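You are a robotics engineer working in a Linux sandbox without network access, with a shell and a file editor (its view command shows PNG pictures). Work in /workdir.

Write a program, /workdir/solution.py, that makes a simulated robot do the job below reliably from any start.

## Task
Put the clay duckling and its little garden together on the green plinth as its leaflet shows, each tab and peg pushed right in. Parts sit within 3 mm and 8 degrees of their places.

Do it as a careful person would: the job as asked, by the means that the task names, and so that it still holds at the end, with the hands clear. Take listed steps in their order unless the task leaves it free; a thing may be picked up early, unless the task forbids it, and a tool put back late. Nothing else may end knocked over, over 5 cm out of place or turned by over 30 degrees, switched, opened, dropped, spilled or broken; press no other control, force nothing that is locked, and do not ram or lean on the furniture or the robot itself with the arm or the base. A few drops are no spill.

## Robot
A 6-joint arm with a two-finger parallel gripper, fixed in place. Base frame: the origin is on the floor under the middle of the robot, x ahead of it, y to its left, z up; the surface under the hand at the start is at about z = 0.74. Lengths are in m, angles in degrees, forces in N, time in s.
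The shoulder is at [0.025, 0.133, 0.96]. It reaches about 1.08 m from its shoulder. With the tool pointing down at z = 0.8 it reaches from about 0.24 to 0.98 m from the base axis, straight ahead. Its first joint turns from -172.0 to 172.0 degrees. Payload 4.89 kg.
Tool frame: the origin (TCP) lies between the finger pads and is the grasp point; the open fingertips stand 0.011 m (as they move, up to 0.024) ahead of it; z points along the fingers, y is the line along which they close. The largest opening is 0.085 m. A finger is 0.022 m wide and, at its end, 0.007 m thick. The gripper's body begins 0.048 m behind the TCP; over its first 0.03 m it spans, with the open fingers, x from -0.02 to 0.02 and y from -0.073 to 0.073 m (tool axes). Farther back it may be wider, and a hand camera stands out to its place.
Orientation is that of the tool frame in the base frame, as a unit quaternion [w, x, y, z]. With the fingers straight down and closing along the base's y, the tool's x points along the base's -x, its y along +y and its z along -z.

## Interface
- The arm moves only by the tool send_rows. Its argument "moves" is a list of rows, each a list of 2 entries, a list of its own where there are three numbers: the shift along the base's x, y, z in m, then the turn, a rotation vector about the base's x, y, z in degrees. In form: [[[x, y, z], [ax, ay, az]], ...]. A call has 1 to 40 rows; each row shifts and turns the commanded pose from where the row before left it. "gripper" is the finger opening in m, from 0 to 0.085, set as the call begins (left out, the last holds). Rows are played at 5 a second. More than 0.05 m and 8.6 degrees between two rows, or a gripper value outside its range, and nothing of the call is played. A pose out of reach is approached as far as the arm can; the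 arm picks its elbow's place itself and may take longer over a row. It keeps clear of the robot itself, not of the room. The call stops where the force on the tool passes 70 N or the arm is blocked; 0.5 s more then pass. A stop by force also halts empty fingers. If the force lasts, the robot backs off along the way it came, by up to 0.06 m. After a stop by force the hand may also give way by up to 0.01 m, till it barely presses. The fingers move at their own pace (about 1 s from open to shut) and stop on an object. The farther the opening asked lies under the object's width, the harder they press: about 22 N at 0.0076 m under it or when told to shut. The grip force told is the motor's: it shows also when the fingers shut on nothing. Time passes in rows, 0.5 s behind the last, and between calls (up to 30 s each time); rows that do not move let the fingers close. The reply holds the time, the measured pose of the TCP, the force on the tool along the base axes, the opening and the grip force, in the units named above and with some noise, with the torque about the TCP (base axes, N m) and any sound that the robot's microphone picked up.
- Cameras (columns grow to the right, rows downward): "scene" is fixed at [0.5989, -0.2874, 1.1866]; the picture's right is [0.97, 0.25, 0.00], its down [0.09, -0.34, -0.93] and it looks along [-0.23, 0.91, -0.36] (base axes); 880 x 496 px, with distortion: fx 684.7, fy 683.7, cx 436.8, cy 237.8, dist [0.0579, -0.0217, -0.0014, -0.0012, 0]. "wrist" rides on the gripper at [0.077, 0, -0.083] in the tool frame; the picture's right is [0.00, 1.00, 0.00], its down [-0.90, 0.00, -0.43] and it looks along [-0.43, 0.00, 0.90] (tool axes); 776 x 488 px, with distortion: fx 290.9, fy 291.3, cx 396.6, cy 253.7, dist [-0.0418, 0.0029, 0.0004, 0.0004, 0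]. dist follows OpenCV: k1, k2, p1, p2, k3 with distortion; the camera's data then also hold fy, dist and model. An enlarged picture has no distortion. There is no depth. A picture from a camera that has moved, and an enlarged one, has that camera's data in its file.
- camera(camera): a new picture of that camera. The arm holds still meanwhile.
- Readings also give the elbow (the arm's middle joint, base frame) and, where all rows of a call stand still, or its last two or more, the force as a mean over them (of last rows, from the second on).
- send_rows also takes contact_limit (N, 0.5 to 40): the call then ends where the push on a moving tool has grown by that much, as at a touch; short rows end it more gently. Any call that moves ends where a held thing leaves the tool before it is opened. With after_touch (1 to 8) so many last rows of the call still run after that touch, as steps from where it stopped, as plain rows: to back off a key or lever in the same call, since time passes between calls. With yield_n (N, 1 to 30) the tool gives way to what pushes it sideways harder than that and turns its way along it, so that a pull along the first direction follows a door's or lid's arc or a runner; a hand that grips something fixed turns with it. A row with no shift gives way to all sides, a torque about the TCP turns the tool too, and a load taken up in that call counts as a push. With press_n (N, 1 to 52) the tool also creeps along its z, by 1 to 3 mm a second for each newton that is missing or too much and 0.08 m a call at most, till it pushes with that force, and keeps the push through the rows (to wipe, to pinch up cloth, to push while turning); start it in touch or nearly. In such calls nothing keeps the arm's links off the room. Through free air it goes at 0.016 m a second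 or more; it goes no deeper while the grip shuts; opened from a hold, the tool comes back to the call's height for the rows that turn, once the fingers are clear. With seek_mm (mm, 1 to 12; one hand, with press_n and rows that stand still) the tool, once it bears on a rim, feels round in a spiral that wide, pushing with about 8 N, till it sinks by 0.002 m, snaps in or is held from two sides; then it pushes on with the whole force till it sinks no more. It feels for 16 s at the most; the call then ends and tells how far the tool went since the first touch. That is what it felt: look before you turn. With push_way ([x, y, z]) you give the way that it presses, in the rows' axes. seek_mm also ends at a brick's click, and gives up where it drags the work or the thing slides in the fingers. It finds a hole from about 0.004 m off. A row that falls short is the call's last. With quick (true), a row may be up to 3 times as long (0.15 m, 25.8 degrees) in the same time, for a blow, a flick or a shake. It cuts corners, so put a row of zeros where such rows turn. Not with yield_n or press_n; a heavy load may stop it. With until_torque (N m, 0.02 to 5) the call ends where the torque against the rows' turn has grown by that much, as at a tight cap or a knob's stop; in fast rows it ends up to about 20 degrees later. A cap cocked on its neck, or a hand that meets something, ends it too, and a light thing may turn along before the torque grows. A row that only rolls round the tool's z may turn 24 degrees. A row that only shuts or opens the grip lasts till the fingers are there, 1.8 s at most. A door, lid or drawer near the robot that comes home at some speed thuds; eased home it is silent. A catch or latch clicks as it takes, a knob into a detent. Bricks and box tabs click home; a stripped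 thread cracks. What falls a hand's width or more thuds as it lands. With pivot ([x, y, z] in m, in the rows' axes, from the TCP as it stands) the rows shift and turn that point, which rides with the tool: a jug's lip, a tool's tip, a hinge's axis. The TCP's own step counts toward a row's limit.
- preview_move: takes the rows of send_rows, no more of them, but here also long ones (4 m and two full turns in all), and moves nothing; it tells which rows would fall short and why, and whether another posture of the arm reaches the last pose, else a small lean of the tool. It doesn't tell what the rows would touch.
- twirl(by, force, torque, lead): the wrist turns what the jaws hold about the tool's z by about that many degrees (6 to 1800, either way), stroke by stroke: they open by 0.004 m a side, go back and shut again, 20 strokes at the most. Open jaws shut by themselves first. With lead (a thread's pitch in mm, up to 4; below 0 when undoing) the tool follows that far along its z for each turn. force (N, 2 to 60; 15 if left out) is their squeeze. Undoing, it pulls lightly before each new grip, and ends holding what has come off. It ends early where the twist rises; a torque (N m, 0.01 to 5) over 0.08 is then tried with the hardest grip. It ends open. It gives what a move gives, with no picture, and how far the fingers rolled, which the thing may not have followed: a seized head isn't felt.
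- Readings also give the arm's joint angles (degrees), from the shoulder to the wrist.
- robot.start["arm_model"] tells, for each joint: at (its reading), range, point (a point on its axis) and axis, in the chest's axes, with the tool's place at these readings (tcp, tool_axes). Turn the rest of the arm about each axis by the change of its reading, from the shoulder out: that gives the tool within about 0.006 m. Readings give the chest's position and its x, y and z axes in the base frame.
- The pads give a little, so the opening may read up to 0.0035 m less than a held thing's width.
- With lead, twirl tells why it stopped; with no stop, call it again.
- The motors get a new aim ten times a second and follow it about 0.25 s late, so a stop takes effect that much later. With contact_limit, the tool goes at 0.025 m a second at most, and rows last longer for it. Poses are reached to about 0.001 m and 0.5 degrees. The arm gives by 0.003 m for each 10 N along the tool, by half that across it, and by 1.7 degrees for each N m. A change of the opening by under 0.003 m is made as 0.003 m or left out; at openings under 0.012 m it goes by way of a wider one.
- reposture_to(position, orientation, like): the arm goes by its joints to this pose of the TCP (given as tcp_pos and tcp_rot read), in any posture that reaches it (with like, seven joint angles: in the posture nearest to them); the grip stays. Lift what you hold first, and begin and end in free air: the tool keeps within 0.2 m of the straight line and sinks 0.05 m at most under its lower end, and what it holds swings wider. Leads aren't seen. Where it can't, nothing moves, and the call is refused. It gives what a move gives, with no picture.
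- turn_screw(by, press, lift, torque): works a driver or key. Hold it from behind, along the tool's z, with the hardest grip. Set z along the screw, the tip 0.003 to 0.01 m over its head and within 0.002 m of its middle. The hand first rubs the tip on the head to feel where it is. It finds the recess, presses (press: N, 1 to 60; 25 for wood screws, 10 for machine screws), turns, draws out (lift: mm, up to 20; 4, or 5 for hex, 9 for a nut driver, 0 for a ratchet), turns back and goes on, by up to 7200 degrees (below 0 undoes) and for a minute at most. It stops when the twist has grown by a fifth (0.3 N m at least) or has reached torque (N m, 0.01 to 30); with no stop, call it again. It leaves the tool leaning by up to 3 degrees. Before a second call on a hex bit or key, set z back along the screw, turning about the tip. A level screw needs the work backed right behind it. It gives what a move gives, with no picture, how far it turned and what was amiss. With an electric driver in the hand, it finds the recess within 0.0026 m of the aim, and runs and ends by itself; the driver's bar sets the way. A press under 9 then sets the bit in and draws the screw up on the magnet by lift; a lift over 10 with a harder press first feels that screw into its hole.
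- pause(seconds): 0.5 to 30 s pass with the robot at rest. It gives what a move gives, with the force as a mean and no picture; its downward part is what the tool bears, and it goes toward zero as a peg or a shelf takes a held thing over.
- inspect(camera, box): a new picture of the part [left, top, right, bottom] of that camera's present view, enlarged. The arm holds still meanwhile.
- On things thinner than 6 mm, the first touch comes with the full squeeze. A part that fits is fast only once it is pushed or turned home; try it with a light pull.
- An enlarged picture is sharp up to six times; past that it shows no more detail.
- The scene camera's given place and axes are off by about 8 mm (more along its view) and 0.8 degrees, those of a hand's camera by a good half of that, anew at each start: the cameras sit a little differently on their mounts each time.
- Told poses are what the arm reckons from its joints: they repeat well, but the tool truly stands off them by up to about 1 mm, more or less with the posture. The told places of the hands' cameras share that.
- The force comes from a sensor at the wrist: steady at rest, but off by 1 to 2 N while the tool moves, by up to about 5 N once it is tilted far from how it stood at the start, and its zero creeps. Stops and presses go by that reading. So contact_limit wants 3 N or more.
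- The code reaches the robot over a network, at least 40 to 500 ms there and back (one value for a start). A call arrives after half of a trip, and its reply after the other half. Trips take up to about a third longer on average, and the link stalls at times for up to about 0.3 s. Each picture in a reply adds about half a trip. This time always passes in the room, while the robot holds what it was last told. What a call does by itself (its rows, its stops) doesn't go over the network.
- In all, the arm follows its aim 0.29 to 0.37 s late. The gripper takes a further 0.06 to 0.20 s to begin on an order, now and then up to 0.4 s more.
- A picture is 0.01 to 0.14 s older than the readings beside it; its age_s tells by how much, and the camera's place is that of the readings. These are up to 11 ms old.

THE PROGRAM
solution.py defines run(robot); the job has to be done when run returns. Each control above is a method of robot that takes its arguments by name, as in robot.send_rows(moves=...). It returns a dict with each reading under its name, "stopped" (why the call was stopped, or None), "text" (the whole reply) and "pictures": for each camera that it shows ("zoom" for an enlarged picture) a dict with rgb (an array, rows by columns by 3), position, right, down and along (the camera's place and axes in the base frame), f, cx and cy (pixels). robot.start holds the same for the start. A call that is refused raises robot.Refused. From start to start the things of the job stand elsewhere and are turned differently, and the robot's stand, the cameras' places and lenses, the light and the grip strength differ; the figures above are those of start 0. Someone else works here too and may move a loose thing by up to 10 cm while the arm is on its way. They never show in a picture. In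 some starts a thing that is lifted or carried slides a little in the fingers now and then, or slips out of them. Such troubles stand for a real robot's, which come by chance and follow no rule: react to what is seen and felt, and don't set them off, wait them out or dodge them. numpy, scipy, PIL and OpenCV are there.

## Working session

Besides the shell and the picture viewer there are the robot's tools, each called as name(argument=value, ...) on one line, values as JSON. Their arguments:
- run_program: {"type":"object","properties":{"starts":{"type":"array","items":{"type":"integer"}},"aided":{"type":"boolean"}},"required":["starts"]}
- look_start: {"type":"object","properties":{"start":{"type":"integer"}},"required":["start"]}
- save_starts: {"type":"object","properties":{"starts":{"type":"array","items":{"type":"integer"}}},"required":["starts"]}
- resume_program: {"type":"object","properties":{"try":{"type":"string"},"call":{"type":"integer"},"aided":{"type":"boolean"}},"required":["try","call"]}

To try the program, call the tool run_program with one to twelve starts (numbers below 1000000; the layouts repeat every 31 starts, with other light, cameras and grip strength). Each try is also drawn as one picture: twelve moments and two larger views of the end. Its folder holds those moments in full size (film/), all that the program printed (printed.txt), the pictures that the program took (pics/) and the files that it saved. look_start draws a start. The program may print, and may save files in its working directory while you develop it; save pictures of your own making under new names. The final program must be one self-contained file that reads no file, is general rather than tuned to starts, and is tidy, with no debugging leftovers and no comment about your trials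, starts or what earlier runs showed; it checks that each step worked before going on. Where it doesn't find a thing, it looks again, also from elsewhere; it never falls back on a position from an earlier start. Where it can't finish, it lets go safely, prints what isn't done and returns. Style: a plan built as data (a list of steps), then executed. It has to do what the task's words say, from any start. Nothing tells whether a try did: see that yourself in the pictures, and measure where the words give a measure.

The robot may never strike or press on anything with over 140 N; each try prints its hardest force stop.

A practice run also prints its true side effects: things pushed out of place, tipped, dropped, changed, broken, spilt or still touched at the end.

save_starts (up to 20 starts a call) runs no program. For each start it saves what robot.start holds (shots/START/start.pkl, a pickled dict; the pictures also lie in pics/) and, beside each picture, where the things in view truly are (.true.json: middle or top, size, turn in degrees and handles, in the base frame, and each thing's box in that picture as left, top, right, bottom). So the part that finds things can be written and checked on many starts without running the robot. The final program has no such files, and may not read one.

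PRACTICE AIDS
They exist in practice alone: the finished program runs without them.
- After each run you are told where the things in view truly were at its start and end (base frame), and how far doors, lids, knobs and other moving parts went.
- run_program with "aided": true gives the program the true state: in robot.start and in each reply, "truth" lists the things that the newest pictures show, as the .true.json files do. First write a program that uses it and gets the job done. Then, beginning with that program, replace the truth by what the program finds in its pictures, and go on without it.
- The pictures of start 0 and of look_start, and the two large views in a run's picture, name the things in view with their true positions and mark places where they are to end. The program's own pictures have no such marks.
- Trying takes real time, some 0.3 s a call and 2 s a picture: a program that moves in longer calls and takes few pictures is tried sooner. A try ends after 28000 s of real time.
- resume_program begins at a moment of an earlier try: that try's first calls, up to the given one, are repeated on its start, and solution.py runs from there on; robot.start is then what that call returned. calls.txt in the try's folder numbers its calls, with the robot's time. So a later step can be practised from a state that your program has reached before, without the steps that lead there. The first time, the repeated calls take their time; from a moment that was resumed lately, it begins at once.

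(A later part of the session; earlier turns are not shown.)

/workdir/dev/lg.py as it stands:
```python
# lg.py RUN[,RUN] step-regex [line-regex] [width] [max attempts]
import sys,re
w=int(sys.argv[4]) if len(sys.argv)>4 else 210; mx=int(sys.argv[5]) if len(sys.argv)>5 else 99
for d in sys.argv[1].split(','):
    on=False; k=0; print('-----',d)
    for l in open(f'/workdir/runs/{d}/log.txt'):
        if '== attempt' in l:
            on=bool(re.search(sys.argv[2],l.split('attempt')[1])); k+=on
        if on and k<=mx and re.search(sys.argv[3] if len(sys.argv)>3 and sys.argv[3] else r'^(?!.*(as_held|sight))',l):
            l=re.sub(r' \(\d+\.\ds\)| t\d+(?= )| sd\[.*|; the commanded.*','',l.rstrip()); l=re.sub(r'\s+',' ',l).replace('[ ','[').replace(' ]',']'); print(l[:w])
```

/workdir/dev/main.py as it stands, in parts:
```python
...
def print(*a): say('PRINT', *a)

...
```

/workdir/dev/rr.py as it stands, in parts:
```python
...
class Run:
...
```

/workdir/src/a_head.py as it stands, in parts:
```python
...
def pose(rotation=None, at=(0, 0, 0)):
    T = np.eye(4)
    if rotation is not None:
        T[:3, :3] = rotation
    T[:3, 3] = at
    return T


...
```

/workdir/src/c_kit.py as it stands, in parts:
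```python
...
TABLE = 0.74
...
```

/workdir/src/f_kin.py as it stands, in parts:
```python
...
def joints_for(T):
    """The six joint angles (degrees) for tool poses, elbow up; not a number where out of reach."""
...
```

View /workdir/start0/pics/000_scene.png

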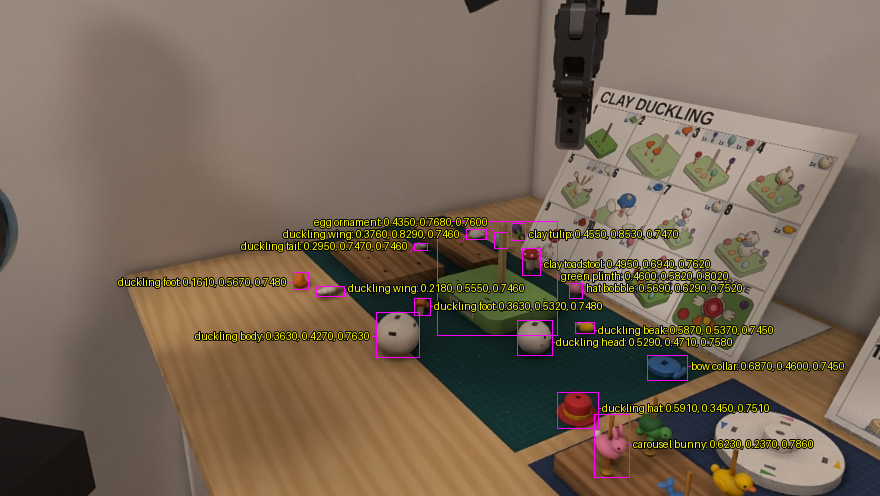

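```bash
cd /workdir && cat dev/tools.py dev/mock.py; ls; ls runs/013_start0 runs/013_start0/film | head -50; tail -n 4 runs/013_start*/log.txt | cut -c1-250; ls shots | head -40
```

```text
import sys,os,pickle,glob
def load(*names):
    g={}
    for n in names: exec(compile(open('/workdir/src/'+n+'.py').read(),n,'exec'),g)
    return g
def draw(g,view,items,crop=None,scale=1,raw=False):
    import cv2,numpy as np
    im=np.clip(view.rgb[:,:,::-1],0,255).astype(np.uint8).copy()
    if scale!=1: im=cv2.resize(im,None,fx=scale,fy=scale,interpolation=cv2.INTER_LINEAR)
    for th in items:
        l=g['contour'](th,view,int(60+3000*th.part.shape.radius))
        off,sure,_=g['seek_edges'](view,l,3)
        for p,s in zip(l.pixels,sure):
            cv2.circle(im,tuple(np.round(((p+.5)*scale-.5)*16).astype(int).tolist()),16,(0,255,0) if s>0.2 else (255,0,255),-1,cv2.LINE_AA,4)
    return im
def montage(ims,fn,cols=4,size=None):
    import cv2,numpy as np
    if size is None: size=ims[0].shape[1::-1]
    ims=[cv2.resize(i,size,interpolation=cv2.INTER_AREA) for i in ims]
    while len(ims)%cols: ims.append(np.zeros_like(ims[0]))
    cv2.imwrite(fn,np.vstack([np.hstack(ims[i:i+cols]) for i in range(0,len(ims),cols)]))
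def undist(p):
    import cv2,numpy as np
    if 'dist' not in p: return p
    K=np.array([[p['f'],0,p['cx']],[0,p['fy'],p['cy']],[0,0,1.]]); K2=K.copy(); K2[1,1]=p['f']
    q={k:v for k,v in p.items() if k!='dist'}; q['rgb']=cv2.undistort(p['rgb'],K,np.array(p['dist']),None,K2); return q

def loadall(upto='~'):
    return load(*[os.path.basename(f)[:-3] for f in sorted(glob.glob('/workdir/src/*.py')) if os.path.basename(f)<upto+'~'])
def truth(s):
    import json
    th={}
    for cam in('scene','wrist'):
        for t in json.load(open(f'/workdir/shots/{s}/pics/000_{cam}.true.json'))['things']: th[t['name'],tuple(t['centre'])]=t
    return list(th.values())
def records(d):
    with open(d if d.endswith('pkl') else f'/workdir/runs/{d}/rec.pkl','rb') as f:
        while True:
            try: yield pickle.load(f)
            except EOFError: return
def restore(g,w,st):
    P={p.name:p for p in g['LOOSE_PARTS']+g['BLOCKS']+[g['PLINTH'],g['MAT'],g['LEAFLET']]}
    def mk(d):
        if d is None: return None
        t=g['Thing'](P[d[0]],d[1]); t.score=d[2]; return t
    for k in('mat','leaflet','plinth','held'): setattr(w,k,mk(st[k]))
    for k in('blocks','built','loose'): setattr(w,k,[mk(d) for d in st[k]])
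    w.mounts,w.gains,w.arm.pose,w.arm.opening=st['mounts'],st['gains'],st['tool'],st['opening']; w.arm.aim=w.arm.pose
# kinematic stand-in: pictures are those of the start
import pickle,numpy as np
from scipy.spatial.transform import Rotation as R
class Mock:
    class Refused(Exception): pass
    def __init__(s,n):
        s.start=pickle.load(open(f'/workdir/shots/{n}/start.pkl','rb')); s.l=dict(s.start); s.p=np.array(s.l['tcp_pos']); s.R=R.from_quat(np.roll(s.l['tcp_rot'],-1)); s.rows=0; s.calls=0
    def inspect(s,camera,box): return {'pictures':{'zoom':s.start['pictures'][camera]}}
    def send_rows(s,moves,gripper=None,**k):
        assert len(moves)<=40; s.calls+=1; s.rows+=len(moves)
        for d,r in moves:
            assert np.linalg.norm(d)<=.05 and np.linalg.norm(r)<=8.6,(d,r)
            s.p=s.p+d; s.R=R.from_rotvec(r,degrees=True)*s.R
        s.l.update(tcp_pos=s.p.tolist(),tcp_rot=np.roll(s.R.as_quat(),1).tolist())
        if gripper is not None: s.l['opening']=gripper
        return dict(s.l)
dev
pics
runs
shots
solution.py
src
start0
runs/013_start0:
calls.txt
film
film.png
log.txt
pics
printed.txt
rec.pkl
solution.py

runs/013_start0/film:
00_0s.png
01_60s.png
02_118s.png
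03_188s.png
04_273s.png
05_396s.png
06_553s.png
07_761s.png
08_1055s.png
09_1241s.png
10_1455s.png
11_1665s.png
==> runs/013_start0/log.txt <==
    raise Setback(f'the {step.name} could not be set in')
<run_path>.Setback: the hat could not be set in

wall {'inspect': 386.2350883483887, 'send_rows': 2775.6140723228455} cpu 207.029326228 rss 497

==> runs/013_start1/log.txt <==
    raise Setback(f'the {step.name} could not be set in')
<run_path>.Setback: the hat could not be set in

wall {'inspect': 393.5015332698822, 'send_rows': 3169.256247520447} cpu 320.383194975 rss 515

==> runs/013_start12/log.txt <==
    raise Setback(f'the {step.name} could not be set in')
<run_path>.Setback: the hat could not be set in

wall {'inspect': 347.43494057655334, 'send_rows': 2860.0999779701233} cpu 253.500866202 rss 529

==> runs/013_start3/log.txt <==
    raise Setback(f'the {step.name} could not be set in')
<run_path>.Setback: the hat could not be set in

wall {'inspect': 304.6105897426605, 'send_rows': 2450.7996940612793} cpu 220.099705319 rss 465

==> runs/013_start5/log.txt <==
    raise Setback(f'the {step.name} could not be set in')
<run_path>.Setback: the hat could not be set in

wall {'inspect': 375.0484127998352, 'send_rows': 2797.8104741573334} cpu 223.238471082 rss 469

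==> runs/013_start9/log.txt <==
    raise Setback(f'the {step.name} could not be set in')
<run_path>.Setback: the hat could not be set in

wall {'inspect': 474.87728810310364, 'send_rows': 4089.7004194259644} cpu 502.515128698 rss 688
0
1
10
11
12
13
14
15
2
3
4
5
6
7
8
9
```

```bash
cd /workdir; ls pics | head -30; python3 dev/lg.py 013_start0 'wing|hat|beak' '' 230 12
```

```text
----- 013_start0
#379 == attempt right wing
#383 look_closely wing s0.77 t83.4 y-28.2 [e[0.6 -0.9 -0.2] y-28.0]
#383 choose cost 6.8 w22.2 lean 30>14 goal z0.791 t56
#390 feel gone 0.0/1.8: 0.0:2.0/1.1 0.0:2.1/1.0 0.0:3.2/0.6
#394 see_hold wing s0.30 t87.6 y-38.8 [e[4.2 -3.3 -5.4] y-33.0] d[-0.45 -9.85 -1.86] r[15.6 -3.13 1.39]
#394 take opening 12.8
#397 see_hold wing s0.30 t65.6 y62.3 [e[3.5 0.6 -5.] y85.0] d[-1.54 7.24 -1.12] r[-4.15 0.53 -18.47]
#397 compare wing s0.28 t68.2 y62.4 [e[3.4 0.7 -4.3] y85.0] | body s0.61 t0.4 y-44.5 [e[0.9 0.2 -0.] y-44.0] err 35.7 8.4 20.8
PRINT right wing: the wing has turned in the fingers
#398 == attempt right wing
#406 feel gone 4.2/3.2: 1.0:0.3/0.2 2.1:0.3/0.2 2.8:0.4/0.2 2.8:0.3/0.2 2.8:0.3/0.2 4.2:0.4/0.1
#408 lay_down wing s0.28 t83.3 y-90.5 [e[-0.4 6.8 7.2] y-94.0]
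#408 == attempt right wing
#412 look_closely wing s0.86 t83.2 y129.3 [e[1.2 -0.9 -0.7] y129.0]
#412 choose cost 8.8 w28.0 lean 0>0 goal z0.744 t83
#422 feel gone 2.3/4.1: 0.0:0.4/0.4 1.1:0.5/0.3 1.8:0.5/0.3 1.7:0.5/0.4 2.3:1.4/0.5 2.3:1.8/0.3
PRINT right wing: the fingers missed the wing
#427 == attempt right wing
#431 look_closely wing s0.78 t83.4 y170.5 [e[1.1 -0.2 0.4] y171.0]
#431 choose cost 9.3 w29.3 lean 0>0 goal z0.744 t83
PRINT right wing: the fingers missed the wing
#439 == attempt right wing
#443 look_closely wing s0.81 t83.1 y-136.4 [e[1.5 -0.1 0.4] y-136.0]
#443 choose cost 8.3 w28.4 lean 0>0 goal z0.744 t83
#452 feel gone 2.4/3.5: 1.0:0.7/0.5 1.0:0.7/0.5 2.0:0.6/0.4 2.0:0.6/0.4 2.4:1.4/0.2
PRINT right wing: the fingers missed the wing
#457 == attempt right wing
#461 look_closely wing s0.79 t83.1 y-94.7 [e[1.1 -0.1 -0.1] y-95.0]
#461 choose cost 7.8 w29.5 lean 0>0 goal z0.744 t83
#474 feel gone 3.3/4.4: -0.1:0.5/0.6 1.0:0.9/0.7 0.9:0.9/0.7 2.0:0.5/0.6 1.9:0.5/0.6 3.2:0.3/0.7 3.1:0.4/0.7 3.3:2.1/0.7 3.3:2.6/0.6
#478 see_hold wing s0.67 t82.4 y-86.3 [e[0.4 -1.2 1.5] y-86.0] d[-3.5 1.48 -0.54] r[0.24 1.16 -8.]
#478 take opening 28.4
#484 feel gone 2.4/3.4: 0.9:0.2/0.6 1.9:0.3/0.4 1.9:0.3/0.4 2.4:3.2/0.9
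#486 lay_down wing s0.67 t82.8 y29.8 [e[1.5 0.3 1.1] y30.0]
GAVE UP right wing the right wing could not be set in
#486 == attempt left wing
#490 look_closely wing s0.71 t82.6 y30.6 [e[0.9 -0.4 -0.4] y30.0]
#490 choose cost 6.5 w22.1 lean 30>16 goal z0.791 t56
#495 feel gone 0.7/1.8: 0.7:1.5/0.3
#499 see_hold wing s0.22 t81.7 y16.8 [e[1.5 -1.9 -2.9] y37.0] d[-0.88 5.57 -0.21] r[-1.35 0.13 15.54]
#499 take opening 12.8
#502 see_hold wing s0.19 t57.3 y-130.0 [e[-0.7 5.7 1.1] y-84.0] d[0.3 -10.25 0.08] r[16.06 0.42 -3.08]
#502 compare wing s0.19 t57.2 y-129.4 [e[-0.5 5.4 0.8] y-84.0] | body s0.67 t0.4 y-44.3 [e[0.5 0. 0.1] y-44.0] err 35.7 10.8 16.8
#505 see_hold wing s0.22 t56.8 y-134.4 [e[0.6 5.9 -1.] y-67.0] d[0.29 0.15 -0.47] r[-0.04 1.26 0.24]
#505 compare wing s0.19 t57.5 y-134.5 [e[0.7 5.8 -1.1] y-67.0] | body s0.69 t0.5 y-44.4 [e[0.8 0.2 0.1] y-44.0] err 17.5 0.8 1.8
#509 feel gone 1.1/12.0: 0.9:2.8/0.7 1.1:6.7/0.9 1.1:7.9/0.3
PRINT left wing: the wing does not go in
#511 == attempt left wing
#514 see_hold wing s0.22 t66.1 y-141.6 [e[4.5 2.2 0.6] y-66.0] d[7.01 3.8 -4.83] r[-5.56 10.05 6.39]
#514 compare wing s0.23 t65.4 y-141.3 [e[4.3 2.3 0.5] y-66.0] | body s0.70 t0.5 y-44.5 [e[0.9 0.5 -0.2] y-44.0] err 31.6 8.5 12.6
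#517 see_hold wing s0.35 t54.6 y-133.7 [e[3.8 2. 0.9] y-62.0] d[0.26 -0.38 0.79] r[0.04 -1.15 -0.5]
#517 compare wing s0.36 t53.2 y-134.2 [e[3.8 2.1 0.6] y-62.0] | body s0.70 t0.5 y-44.8 [e[0.6 0. -0.1] y-44.0] err 16.4 1.8 2.7
#524 feel gone 4.7/12.0: 1.6:0.3/0.0 3.3:0.0/0.1 3.9:-0.0/0.2 4.4:3.1/0.8 4.6:6.5/0.6 4.7:8.2/1.0
PRINT left wing: the wing does not go in
#526 == attempt left wing
#529 see_hold wing s0.24 t52.3 y-122.1 [e[2.2 4.1 0.5] y-63.0] d[-2.58 -3.91 1.75] r[-2.31 -4.71 -11.97]
#529 compare wing s0.19 t52.1 y-121.3 [e[1.8 3.7 0.3] y-63.0] | body s0.68 t0.6 y-44.6 [e[0.7 0.1 -0.1] y-44.0] err 36.0 4.7 13.9
#532 see_hold wing s0.23 t52.3 y-146.4 [e[3.7 2. -0.] y-81.0] d[0.11 3.89 0.6] r[0.83 -1.97 12.14]
#532 compare wing s0.22 t52.0 y-145.6 [e[3.8 2.1 0.] y-81.0] | body s0.67 t0.5 y-44.7 [e[0.9 -0. -0.1] y-44.0] err 17.1 3.6 11.5
#538 feel gone 3.9/12.0: 2.3:0.1/0.2 3.5:0.2/0.0 3.8:2.4/0.7 3.9:6.9/0.2 3.9:7.0/0.4
PRINT left wing: the wing does not go in
#540 == attempt left wing
#543 see_hold wing s0.24 t57.6 y-120.6 [e[2. 3.4 0.1] y-71.0] d[-0.81 -4.09 -0.22] r[-1.99 0.19 -14.26]
#543 compare wing s0.21 t58.7 y-119.8 [e[1.6 3.1 0.2] y-71.0] | body s0.69 t0.5 y-45.1 [e[0.7 0. -0.2] y-45.0] err 35.3 4.0 16.0
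#546 see_hold wing s0.23 t59.0 y-132.4 [e[2.7 2.2 1.1] y-86.0] d[1.01 -0.44 -1.1] r[0.6 2.96 -3.08]
#546 compare wing s0.23 t59.9 y-131.8 [e[2.8 1.9 0.9] y-86.0] | body s0.68 t0.5 y-45.2 [e[0.8 -0. -0.1] y-45.0] err 16.7 2.6 5.4
#551 feel gone 3.2/12.0: 1.5:0.0/0.6 3.2:0.6/0.6 3.2:4.4/0.9 3.2:7.5/0.5
PRINT left wing: the wing does not go in
#553 == attempt left wing
#556 see_hold wing s0.25 t56.6 y-132.7 [e[2.3 1.5 0.3] y-86.0] d[-0.3 -0.94 -0.25] r[3.31 -0.28 -2.54]
#556 compare wing s0.25 t56.8 y-131.8 [e[1.9 1.3 0.3] y-86.0] | body s0.67 t0.4 y-44.7 [e[1. 0.3 -0.2] y-44.0] err 34.4 1.3 5.5
#559 see_hold wing s0.29 t53.9 y-134.8 [e[1.9 0.3 0.3] y-84.0] d[0.07 -0.01 0.54] r[0.3 -1.99 0.16]
#559 compare wing s0.26 t52.9 y-134.5 [e[2.1 -0.1 0.5] y-84.0] | body s0.66 t0.4 y-44.6 [e[1.1 0.1 -0.2] y-44.0] err 16.4 0.4 3.2
#565 feel gone 4.3/12.0: 1.8:0.3/0.1 3.0:0.3/0.3 4.2:2.8/0.9 4.2:6.5/1.8 4.3:7.7/0.8
PRINT left wing: the wing does not go in
#567 == attempt left wing
#570 see_hold wing s0.32 t58.9 y-130.7 [e[-0.7 -2.4 0.8] y-86.0] d[1.21 4.82 -1.76] r[-10.56 5.57 -4.86]
#570 compare wing s0.33 t59.8 y-131.5 [e[-0.5 -2.5 1.1] y-86.0] | body s0.65 t0.4 y-44.7 [e[1.2 0.2 -0.3] y-44.0] err 34.9 5.6 13.5
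#573 see_hold wing s0.24 t53.4 y-136.9 [e[-1.1 -2.5 0.5] y-97.0] d[0.12 0.61 0.95] r[-2.34 -0.78 2.64]
#573 compare wing s0.24 t53.5 y-137.2 [e[-0.9 -2.3 0.3] y-97.0] | body s0.68 t0.2 y-44.6 [e[0.9 -0.1 -0.1] y-44.0] err 16.8 2.0 4.4
#579 feel gone 3.0/12.0: 1.4:0.1/0.0 2.5:1.1/0.1 2.9:3.6/1.0 3.0:6.9/1.0 3.0:7.2/0.7
PRINT left wing: the wing does not go in
GAVE UP left wing the left wing could not be set in
#586 feel gone 0.3/2.8: 0.3:2.7/0.9 0.3:2.9/0.9 0.3:2.9/0.8
#588 lay_down wing s0.24 t82.6 y29.4 [e[-10. -2.8 5.6] y25.0]
```

View /workdir/runs/013_start0/film.png

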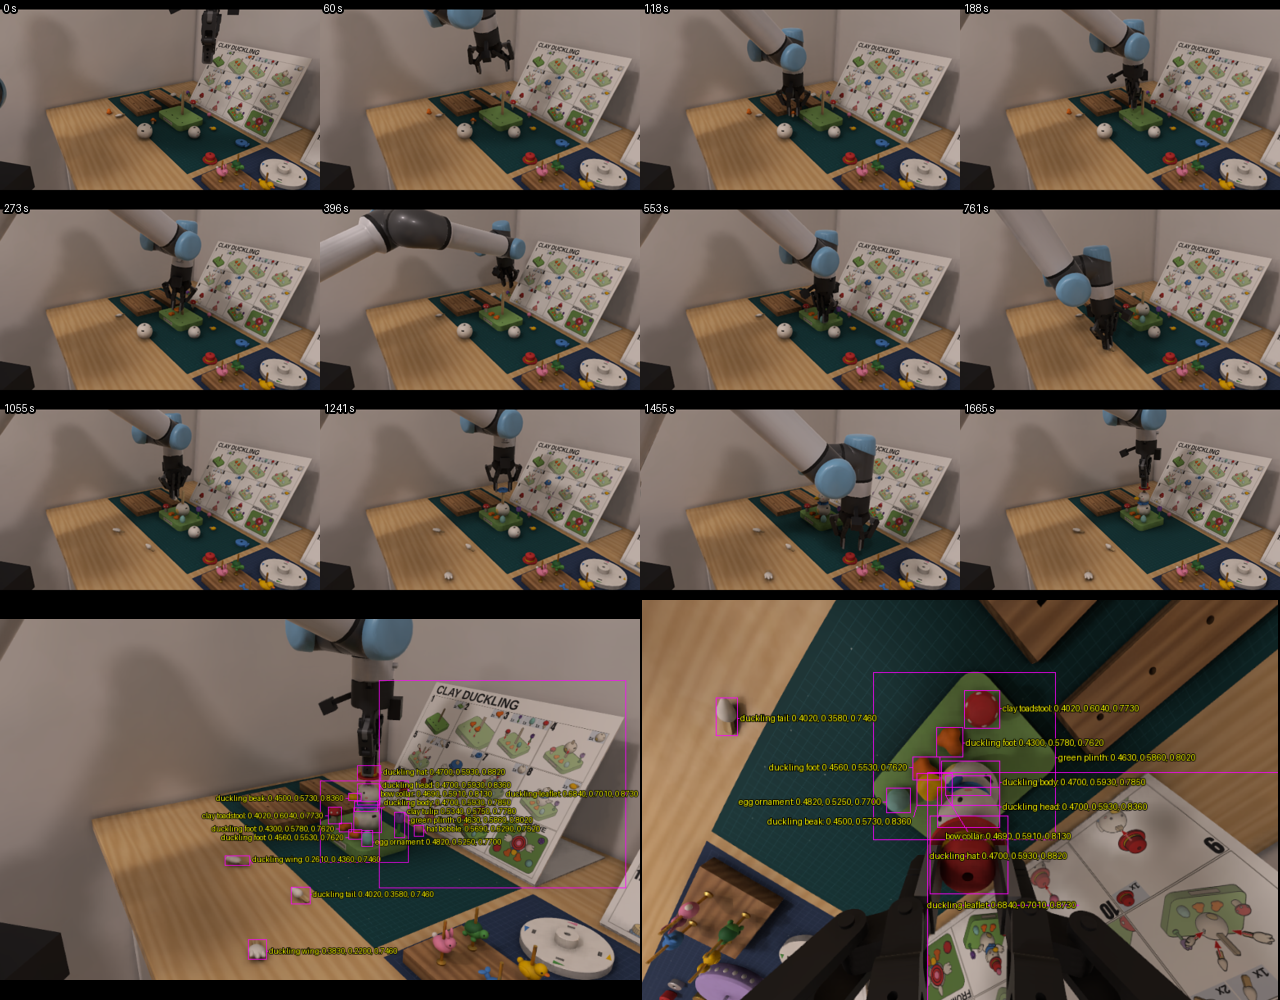

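```bash
cd /workdir && grep -h -E "STOPPED|has been moved|nothing$" runs/013_start*/log.txt | cut -c1-150 | sed -E 's/#[0-9]+ t[0-9]+ //; s/\([0-9.]+s\)//' | sort | uniq -c | sort -rn | head -20; grep -E "left the tool" runs/013_start*/log.txt | cut -c1-60
echo; grep -h " sight " runs/013_start*/log.txt | sed -E 's/.*plinth s([0-9.]+).*/\1/' | sort -n | awk '{a[NR]=$1} END{for(i=1;i<=20;i++) printf "%s ", a[int(i*NR/20)]; print ""}'
for p in foot toadstool tulip egg body tail wing collar head beak hat; do echo -n "$p: "; grep -h " see_hold .* $p s" runs/013_start*/log.txt | sed -E "s/.* $p s([0-9.]+).*/\1/" | sort -n | awk '{a[NR]=$1} END{printf "%s | ", a[1]; for(i=1;i<=10;i++) printf "%s ", a[int((i*NR+9)/10)]; print NR}'; done
cat > /tmp/j.py <<'E'
import sys; sys.path.insert(0,'/workdir/dev')
from rr import *
Q=[];B=[]
for s in (0,1,3,5,9,12):
    R=Run(f'013_start{s}',False); tr={}
    for n,c in R.calls.items():
        x=c[2]
        if c[0]=='send_rows':
            T=pose(Rotation.from_quat(np.roll(x['tcp_rot'],-1)).as_matrix(),x['tcp_pos']); q=joints_for(T)
            (B if 'out of reach' in x['text'] else Q).append(q)
            if x['stopped'] and 'left' in x['stopped']: print(s,n,'slip at h',round(x['tcp_pos'][2]-TABLE,3),[y for y in R.states if y[0]<=n][-1][1],'calls since grip',n-max(k for k in R.calls if k<=n and R.calls[k][1].get('gripper')==0))
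Q=np.array(Q); print(np.nanmin(Q,0),np.nanmax(Q,0)); print(np.array(B).round(0)[:12]); print(np.nanpercentile(Q,[1,99],axis=0))
E
python3 /tmp/j.py
```

```text
      4 PRINT hat: the plinth has been moved
      2 PRINT tail: the tail has been moved
      1 play  STOPPED stopped in row 8: the force on the tool changed by as much as was asked; the commanded pose now lies on the row's line,
      1 play  STOPPED stopped in row 7: the held thing left the tool; the commanded pose is now the measured one
      1 play  STOPPED stopped in row 5: the held thing left the tool; the commanded pose is now the measured one
      1 play  STOPPED stopped in row 2: the held thing left the tool; the commanded pose is now the measured one
      1 play  STOPPED stopped in row 2: the force on the tool changed by as much as was asked; the commanded pose now lies on the row's line,
      1 play  STOPPED stopped in row 23: the held thing left the tool; the commanded pose is now the measured one
      1 play  STOPPED stopped in row 19: the held thing left the tool; the commanded pose is now the measured one
      1 look_closely  nothing
      1 PRINT tail: the plinth has been moved
runs/013_start1/log.txt:#110 t281 play (0.0s) STOPPED stoppe
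runs/013_start1/log.txt:PRINT right foot: the arm was stoppe
runs/013_start1/log.txt:#619 t1196 play (0.0s) STOPPED stopp
runs/013_start1/log.txt:PRINT right wing: the arm was stoppe
runs/013_start1/log.txt:#672 t1312 play (0.0s) STOPPED stopp
runs/013_start1/log.txt:PRINT right wing: the arm was stoppe
runs/013_start3/log.txt:#451 t890 play (0.0s) STOPPED stoppe
runs/013_start3/log.txt:PRINT left wing: the arm was stopped
runs/013_start3/log.txt:#481 t967 play (0.0s) STOPPED stoppe
runs/013_start3/log.txt:PRINT left wing: the arm was stopped

0.36 0.78 0.81 0.82 0.83 0.84 0.85 0.86 0.86 0.87 0.87 0.88 0.88 0.89 0.89 0.90 0.91 0.92 0.93 0.96 
foot: 0.34 | 0.54 0.56 0.59 0.61 0.64 0.65 0.66 0.67 0.72 0.77 56
toadstool: 0.75 | 0.77 0.79 0.80 0.81 0.81 0.82 0.82 0.85 0.86 0.86 18
tulip: 0.57 | 0.68 0.70 0.72 0.73 0.74 0.76 0.76 0.77 0.79 0.80 21
egg: 0.59 | 0.65 0.70 0.73 0.75 0.77 0.77 0.78 0.79 0.80 0.84 21
body: 0.55 | 0.58 0.60 0.68 0.70 0.71 0.72 0.73 0.75 0.76 0.78 18
tail: 0.31 | 0.40 0.68 0.74 0.76 0.78 0.80 0.81 0.81 0.82 0.83 29
wing: 0.19 | 0.22 0.24 0.25 0.30 0.35 0.54 0.65 0.67 0.69 0.72 35
collar: 0.74 | 0.75 0.77 0.79 0.82 0.82 0.84 0.85 0.87 0.89 0.89 18
head: 0.69 | 0.73 0.77 0.77 0.78 0.79 0.79 0.81 0.83 0.84 0.86 18
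beak: 0.53 | 0.54 0.55 0.58 0.60 0.60 0.61 0.64 0.67 0.70 0.76 28
hat: 0.46 | 0.88 0.88 0.89 0.90 0.90 0.91 0.92 0.93 0.93 0.95 75
1 110 slip at h 0.109 right foot calls since grip 3
1 619 slip at h 0.094 right wing calls since grip 11
1 672 slip at h 0.055 right wing calls since grip 1
3 451 slip at h 0.109 left wing calls since grip 3
3 481 slip at h 0.109 left wing calls since grip 3
[-111.66   -9.87   10.07   31.89   32.24 -165.03] [ 87.38  84.07 148.53 239.2  150.23 175.81]
[[-110.   12.  136.  155.   64.  146.]
 [-111.   11.  136.  154.   64.  146.]
 [-103.   15.  139.  173.   78.  175.]
 [-103.   14.  139.  172.   78.  176.]
 [-108.   15.  119.  124.   61.  175.]
 [-109.   15.  119.  124.   61.  175.]
 [-108.   13.  118.  121.   61.  176.]
 [ -81.   16.  116.  128.  101.  175.]
 [ -81.   16.  116.  128.  101.  175.]
 [ -80.   16.  114.  126.  101.  176.]
 [ -87.   15.  115.  129.   88.  175.]
 [ -87.   15.  115.  129.   88.  176.]]
[[ -91.68    9.66   26.43   60.99   41.99 -159.01]
 [  73.36   74.02  141.34  196.6   141.68  151.8 ]]
```

```bash
cd /workdir && cat > /tmp/j.py <<'E'
import sys,re,collections; sys.path.insert(0,'/workdir/dev')
from rr import *
seen=collections.Counter()
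for s in (0,1,3,5,9,12):
    R=Run(f'013_start{s}',False)
    for n,c in R.calls.items():
        if c[0]=='send_rows':
            for l in c[2]['text'].split('\n'):
                if not re.match(r'(t|tcp_pos|tcp_rot|force|wrist_torque|opening|finger_force|joint angles|elbow|chest.*|mean force):',l): seen[re.sub(r'-?[\d.]+','N',l)[:330]]+=1
for k,v in seen.most_common(30): print(v,k)
print([k for k in c[2]])
E
python3 /tmp/j.py; python3 dev/lg.py 013_start1,013_start3,013_start5,013_start12 'tail|wing|beak' 'feel gone .*/(12|[0-9])\.[0-9]:.*[5-9]\.[0-9]/|compare.* err -?[0-9]\.' 200 | head -50
```

```text
3946 joints allow a turn about the tool's z of: [N, N]
11 out of reach, approached as far as the arm can: row N (row N: joint N at its end (N is at the shoulder); short by N m and N degrees)
5 out of reach, approached as far as the arm can: row N (row N: the arm would meet the robot's body; short by N m and N degrees)
5 stopped in row N: the held thing left the tool; the commanded pose is now the measured one
2 stopped in row N: the force on the tool changed by as much as was asked; the commanded pose now lies on the row's line, as far along as the tool got
['stopped', 'text', 't', 'tcp_pos', 'tcp_rot', 'force', 'mean force', 'wrist_torque', 'opening', 'finger_force', 'joint angles', 'elbow', "joints allow a turn about the tool's z of", 'chest position', 'chest axes', 'truth']
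----- 013_start1
#453 compare tail s0.83 t58.9 y45.0 [e[2. 0.3 0.2] y45.0] | body s0.64 t0.1 y-135.9 [e[1.6 0.8 -0.] y-136.0] err -1.8 1.4 7.7
#491 compare tail s0.81 t58.7 y44.8 [e[2.3 0.5 0.2] y44.0] | body s0.67 t0.2 y-136.1 [e[1.9 1. 0.] y-136.0] err -1.8 1.3 7.6
#531 compare tail s0.82 t58.9 y42.7 [e[1.4 1. 0.] y42.0] | body s0.67 t0.4 y-135.9 [e[1.7 0.2 -0.2] y-136.0] err -1.7 1.3 7.9
#873 compare beak s0.66 t89.4 y-137.0 [e[1.4 0. -0.4] y-136.0] | head s0.09 t0.2 y-136.6 [e[-3. 5.9 0.2] y-136.0] err -2.4 1.5 2.8
----- 013_start3
#382 compare tail s0.66 t55.6 y132.6 [e[0.8 -0.3 0.9] y135.0] | body s0.71 t0.0 y-45.4 [e[1.3 -0. 0.4] y-45.0] err -2.1 1.0 5.1
#422 compare wing s0.44 t58.6 y44.5 [e[1.4 -0. 2.2] y43.0] | body s0.64 t0.0 y-45.5 [e[1.1 -1. 0.3] y-45.0] err -1.1 0.7 3.0
----- 013_start5
#464 compare tail s0.73 t57.7 y133.7 [e[-0.3 0.1 0.7] y134.0] | body s0.70 t0.3 y-47.1 [e[-0.3 -0. 0.5] y-47.0] err -1.7 0.9 6.3
#757 compare beak s0.70 t90.3 y-46.7 [e[-0. -0.1 0.6] y-46.0] | head s0.06 t0.4 y-45.3 [e[-6.1 -5.7 0.3] y-45.0] err -1.9 1.0 2.2
----- 013_start12
#390 compare tail s0.72 t58.6 y-62.4 [e[0.9 -0.1 1.] y-63.0] | body s0.67 t0.3 y116.9 [e[1.4 0.3 0.9] y117.0] err -1.9 1.2 7.5
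#482 compare tail s0.81 t58.3 y-69.5 [e[1.5 0.1 1.2] y-70.0] | body s0.70 t0.2 y111.8 [e[1.2 -0.1 1.] y112.0] err -1.8 1.1 7.5
#524 compare tail s0.81 t58.3 y-69.4 [e[1.7 -0.6 1.1] y-70.0] | body s0.64 t0.3 y111.1 [e[1.5 -0.1 0.9] y111.0] err -1.9 1.1 7.5
#761 compare beak s0.70 t90.0 y111.2 [e[1.3 -0.7 1.4] y111.0] | head s0.04 t0.4 y111.1 [e[8.1 2.4 1.3] y111.0] err -2.4 0.3 2.3
```

```bash
cd /workdir && cat > /tmp/j.py <<'E'
import sys,re,collections; sys.path.insert(0,'/workdir/dev')
from rr import *
for d in [f'013_start{s}' for s in (0,1,3,5,9,12)]+[f'010_start{s}' for s in (0,3,9,12)]:
    try: R=Run(d,False)
    except Exception as e: print(d,e); continue
    last={}
    for t in R.start.get('truth',[]): last.setdefault(t['name'],[]).append((np.array(t['centre']),0))
    for n,c in sorted(R.calls.items()):
        x=c[2]
        if c[0]!='inspect': tcp=np.array(x['tcp_pos']); tt=x['t']; continue
        for t in x.get('truth',[]):
            p=np.array(t['centre']); L=last.setdefault(t['name'],[])
            if L and min(np.linalg.norm(p-q) for q,_ in L)>.004 and p[2]<.77+.04*('plinth' in t['name']) and not (len(L)==1 and ('wing' in t['name'] or 'foot' in t['name'])):
                st=[y for y in R.states if y[0]<=n]; st=st[-1][1] if st else '-'
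                if st.split()[-1] not in t['name']: q,m=min(L,key=lambda q:np.linalg.norm(p-q[0])); print(d,n,tt,st,t['name'],((p-q)*1000).round(),'last seen',m)
            L[:]=[(q,m) for q,m in L if np.linalg.norm(p-q)>.004]+[(p,n)]
E
python3 /tmp/j.py
```

```text
013_start0 381 769.6 right wing duckling tail [ 107. -389.    0.] last seen 354
013_start0 590 1193.3 collar duckling wing [11.  4.  0.] last seen 492
013_start0 729 1438.5 beak green plinth [3. 4. 0.] last seen 708
013_start0 729 1438.5 beak duckling foot [3. 4. 0.] last seen 708
013_start0 729 1438.5 beak duckling foot [3. 4. 0.] last seen 708
013_start1 872 1665.7 beak green plinth [ 5. -5.  0.] last seen 851
013_start1 872 1665.7 beak duckling foot [ 6. -5.  0.] last seen 851
013_start5 756 1486.2 beak green plinth [5. 5. 0.] last seen 737
013_start5 756 1486.2 beak duckling foot [5. 5. 0.] last seen 737
013_start5 756 1486.2 beak duckling foot [5. 5. 0.] last seen 737
013_start9 235 510.7 tulip drilled drying block [-3.  3.  0.] last seen 230
013_start9 832 1751.3 beak green plinth [4. 3. 0.] last seen 812
013_start9 832 1751.3 beak duckling foot [4. 3. 0.] last seen 812
013_start9 832 1751.3 beak duckling foot [5. 3. 0.] last seen 812
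013_start12 397 783.0 tail green plinth [-4. -5.  0.] last seen 395
013_start12 397 783.0 tail duckling foot [-5. -4.  0.] last seen 395
013_start12 397 783.0 tail duckling foot [-5. -5.  0.] last seen 395
013_start12 411 813.5 tail green plinth [-12.  -9.   0.] last seen 409
013_start12 411 813.5 tail duckling foot [ -8. -11.   0.] last seen 409
013_start12 411 813.5 tail duckling foot [-12. -13.   0.] last seen 409
013_start12 760 1441.2 beak green plinth [-7. -3.  0.] last seen 741
013_start12 760 1441.2 beak duckling foot [-7. -3.  0.] last seen 741
013_start12 760 1441.2 beak duckling foot [-7. -3.  0.] last seen 741
010_start0 0
010_start3 0
010_start9 0
010_start12 0
```

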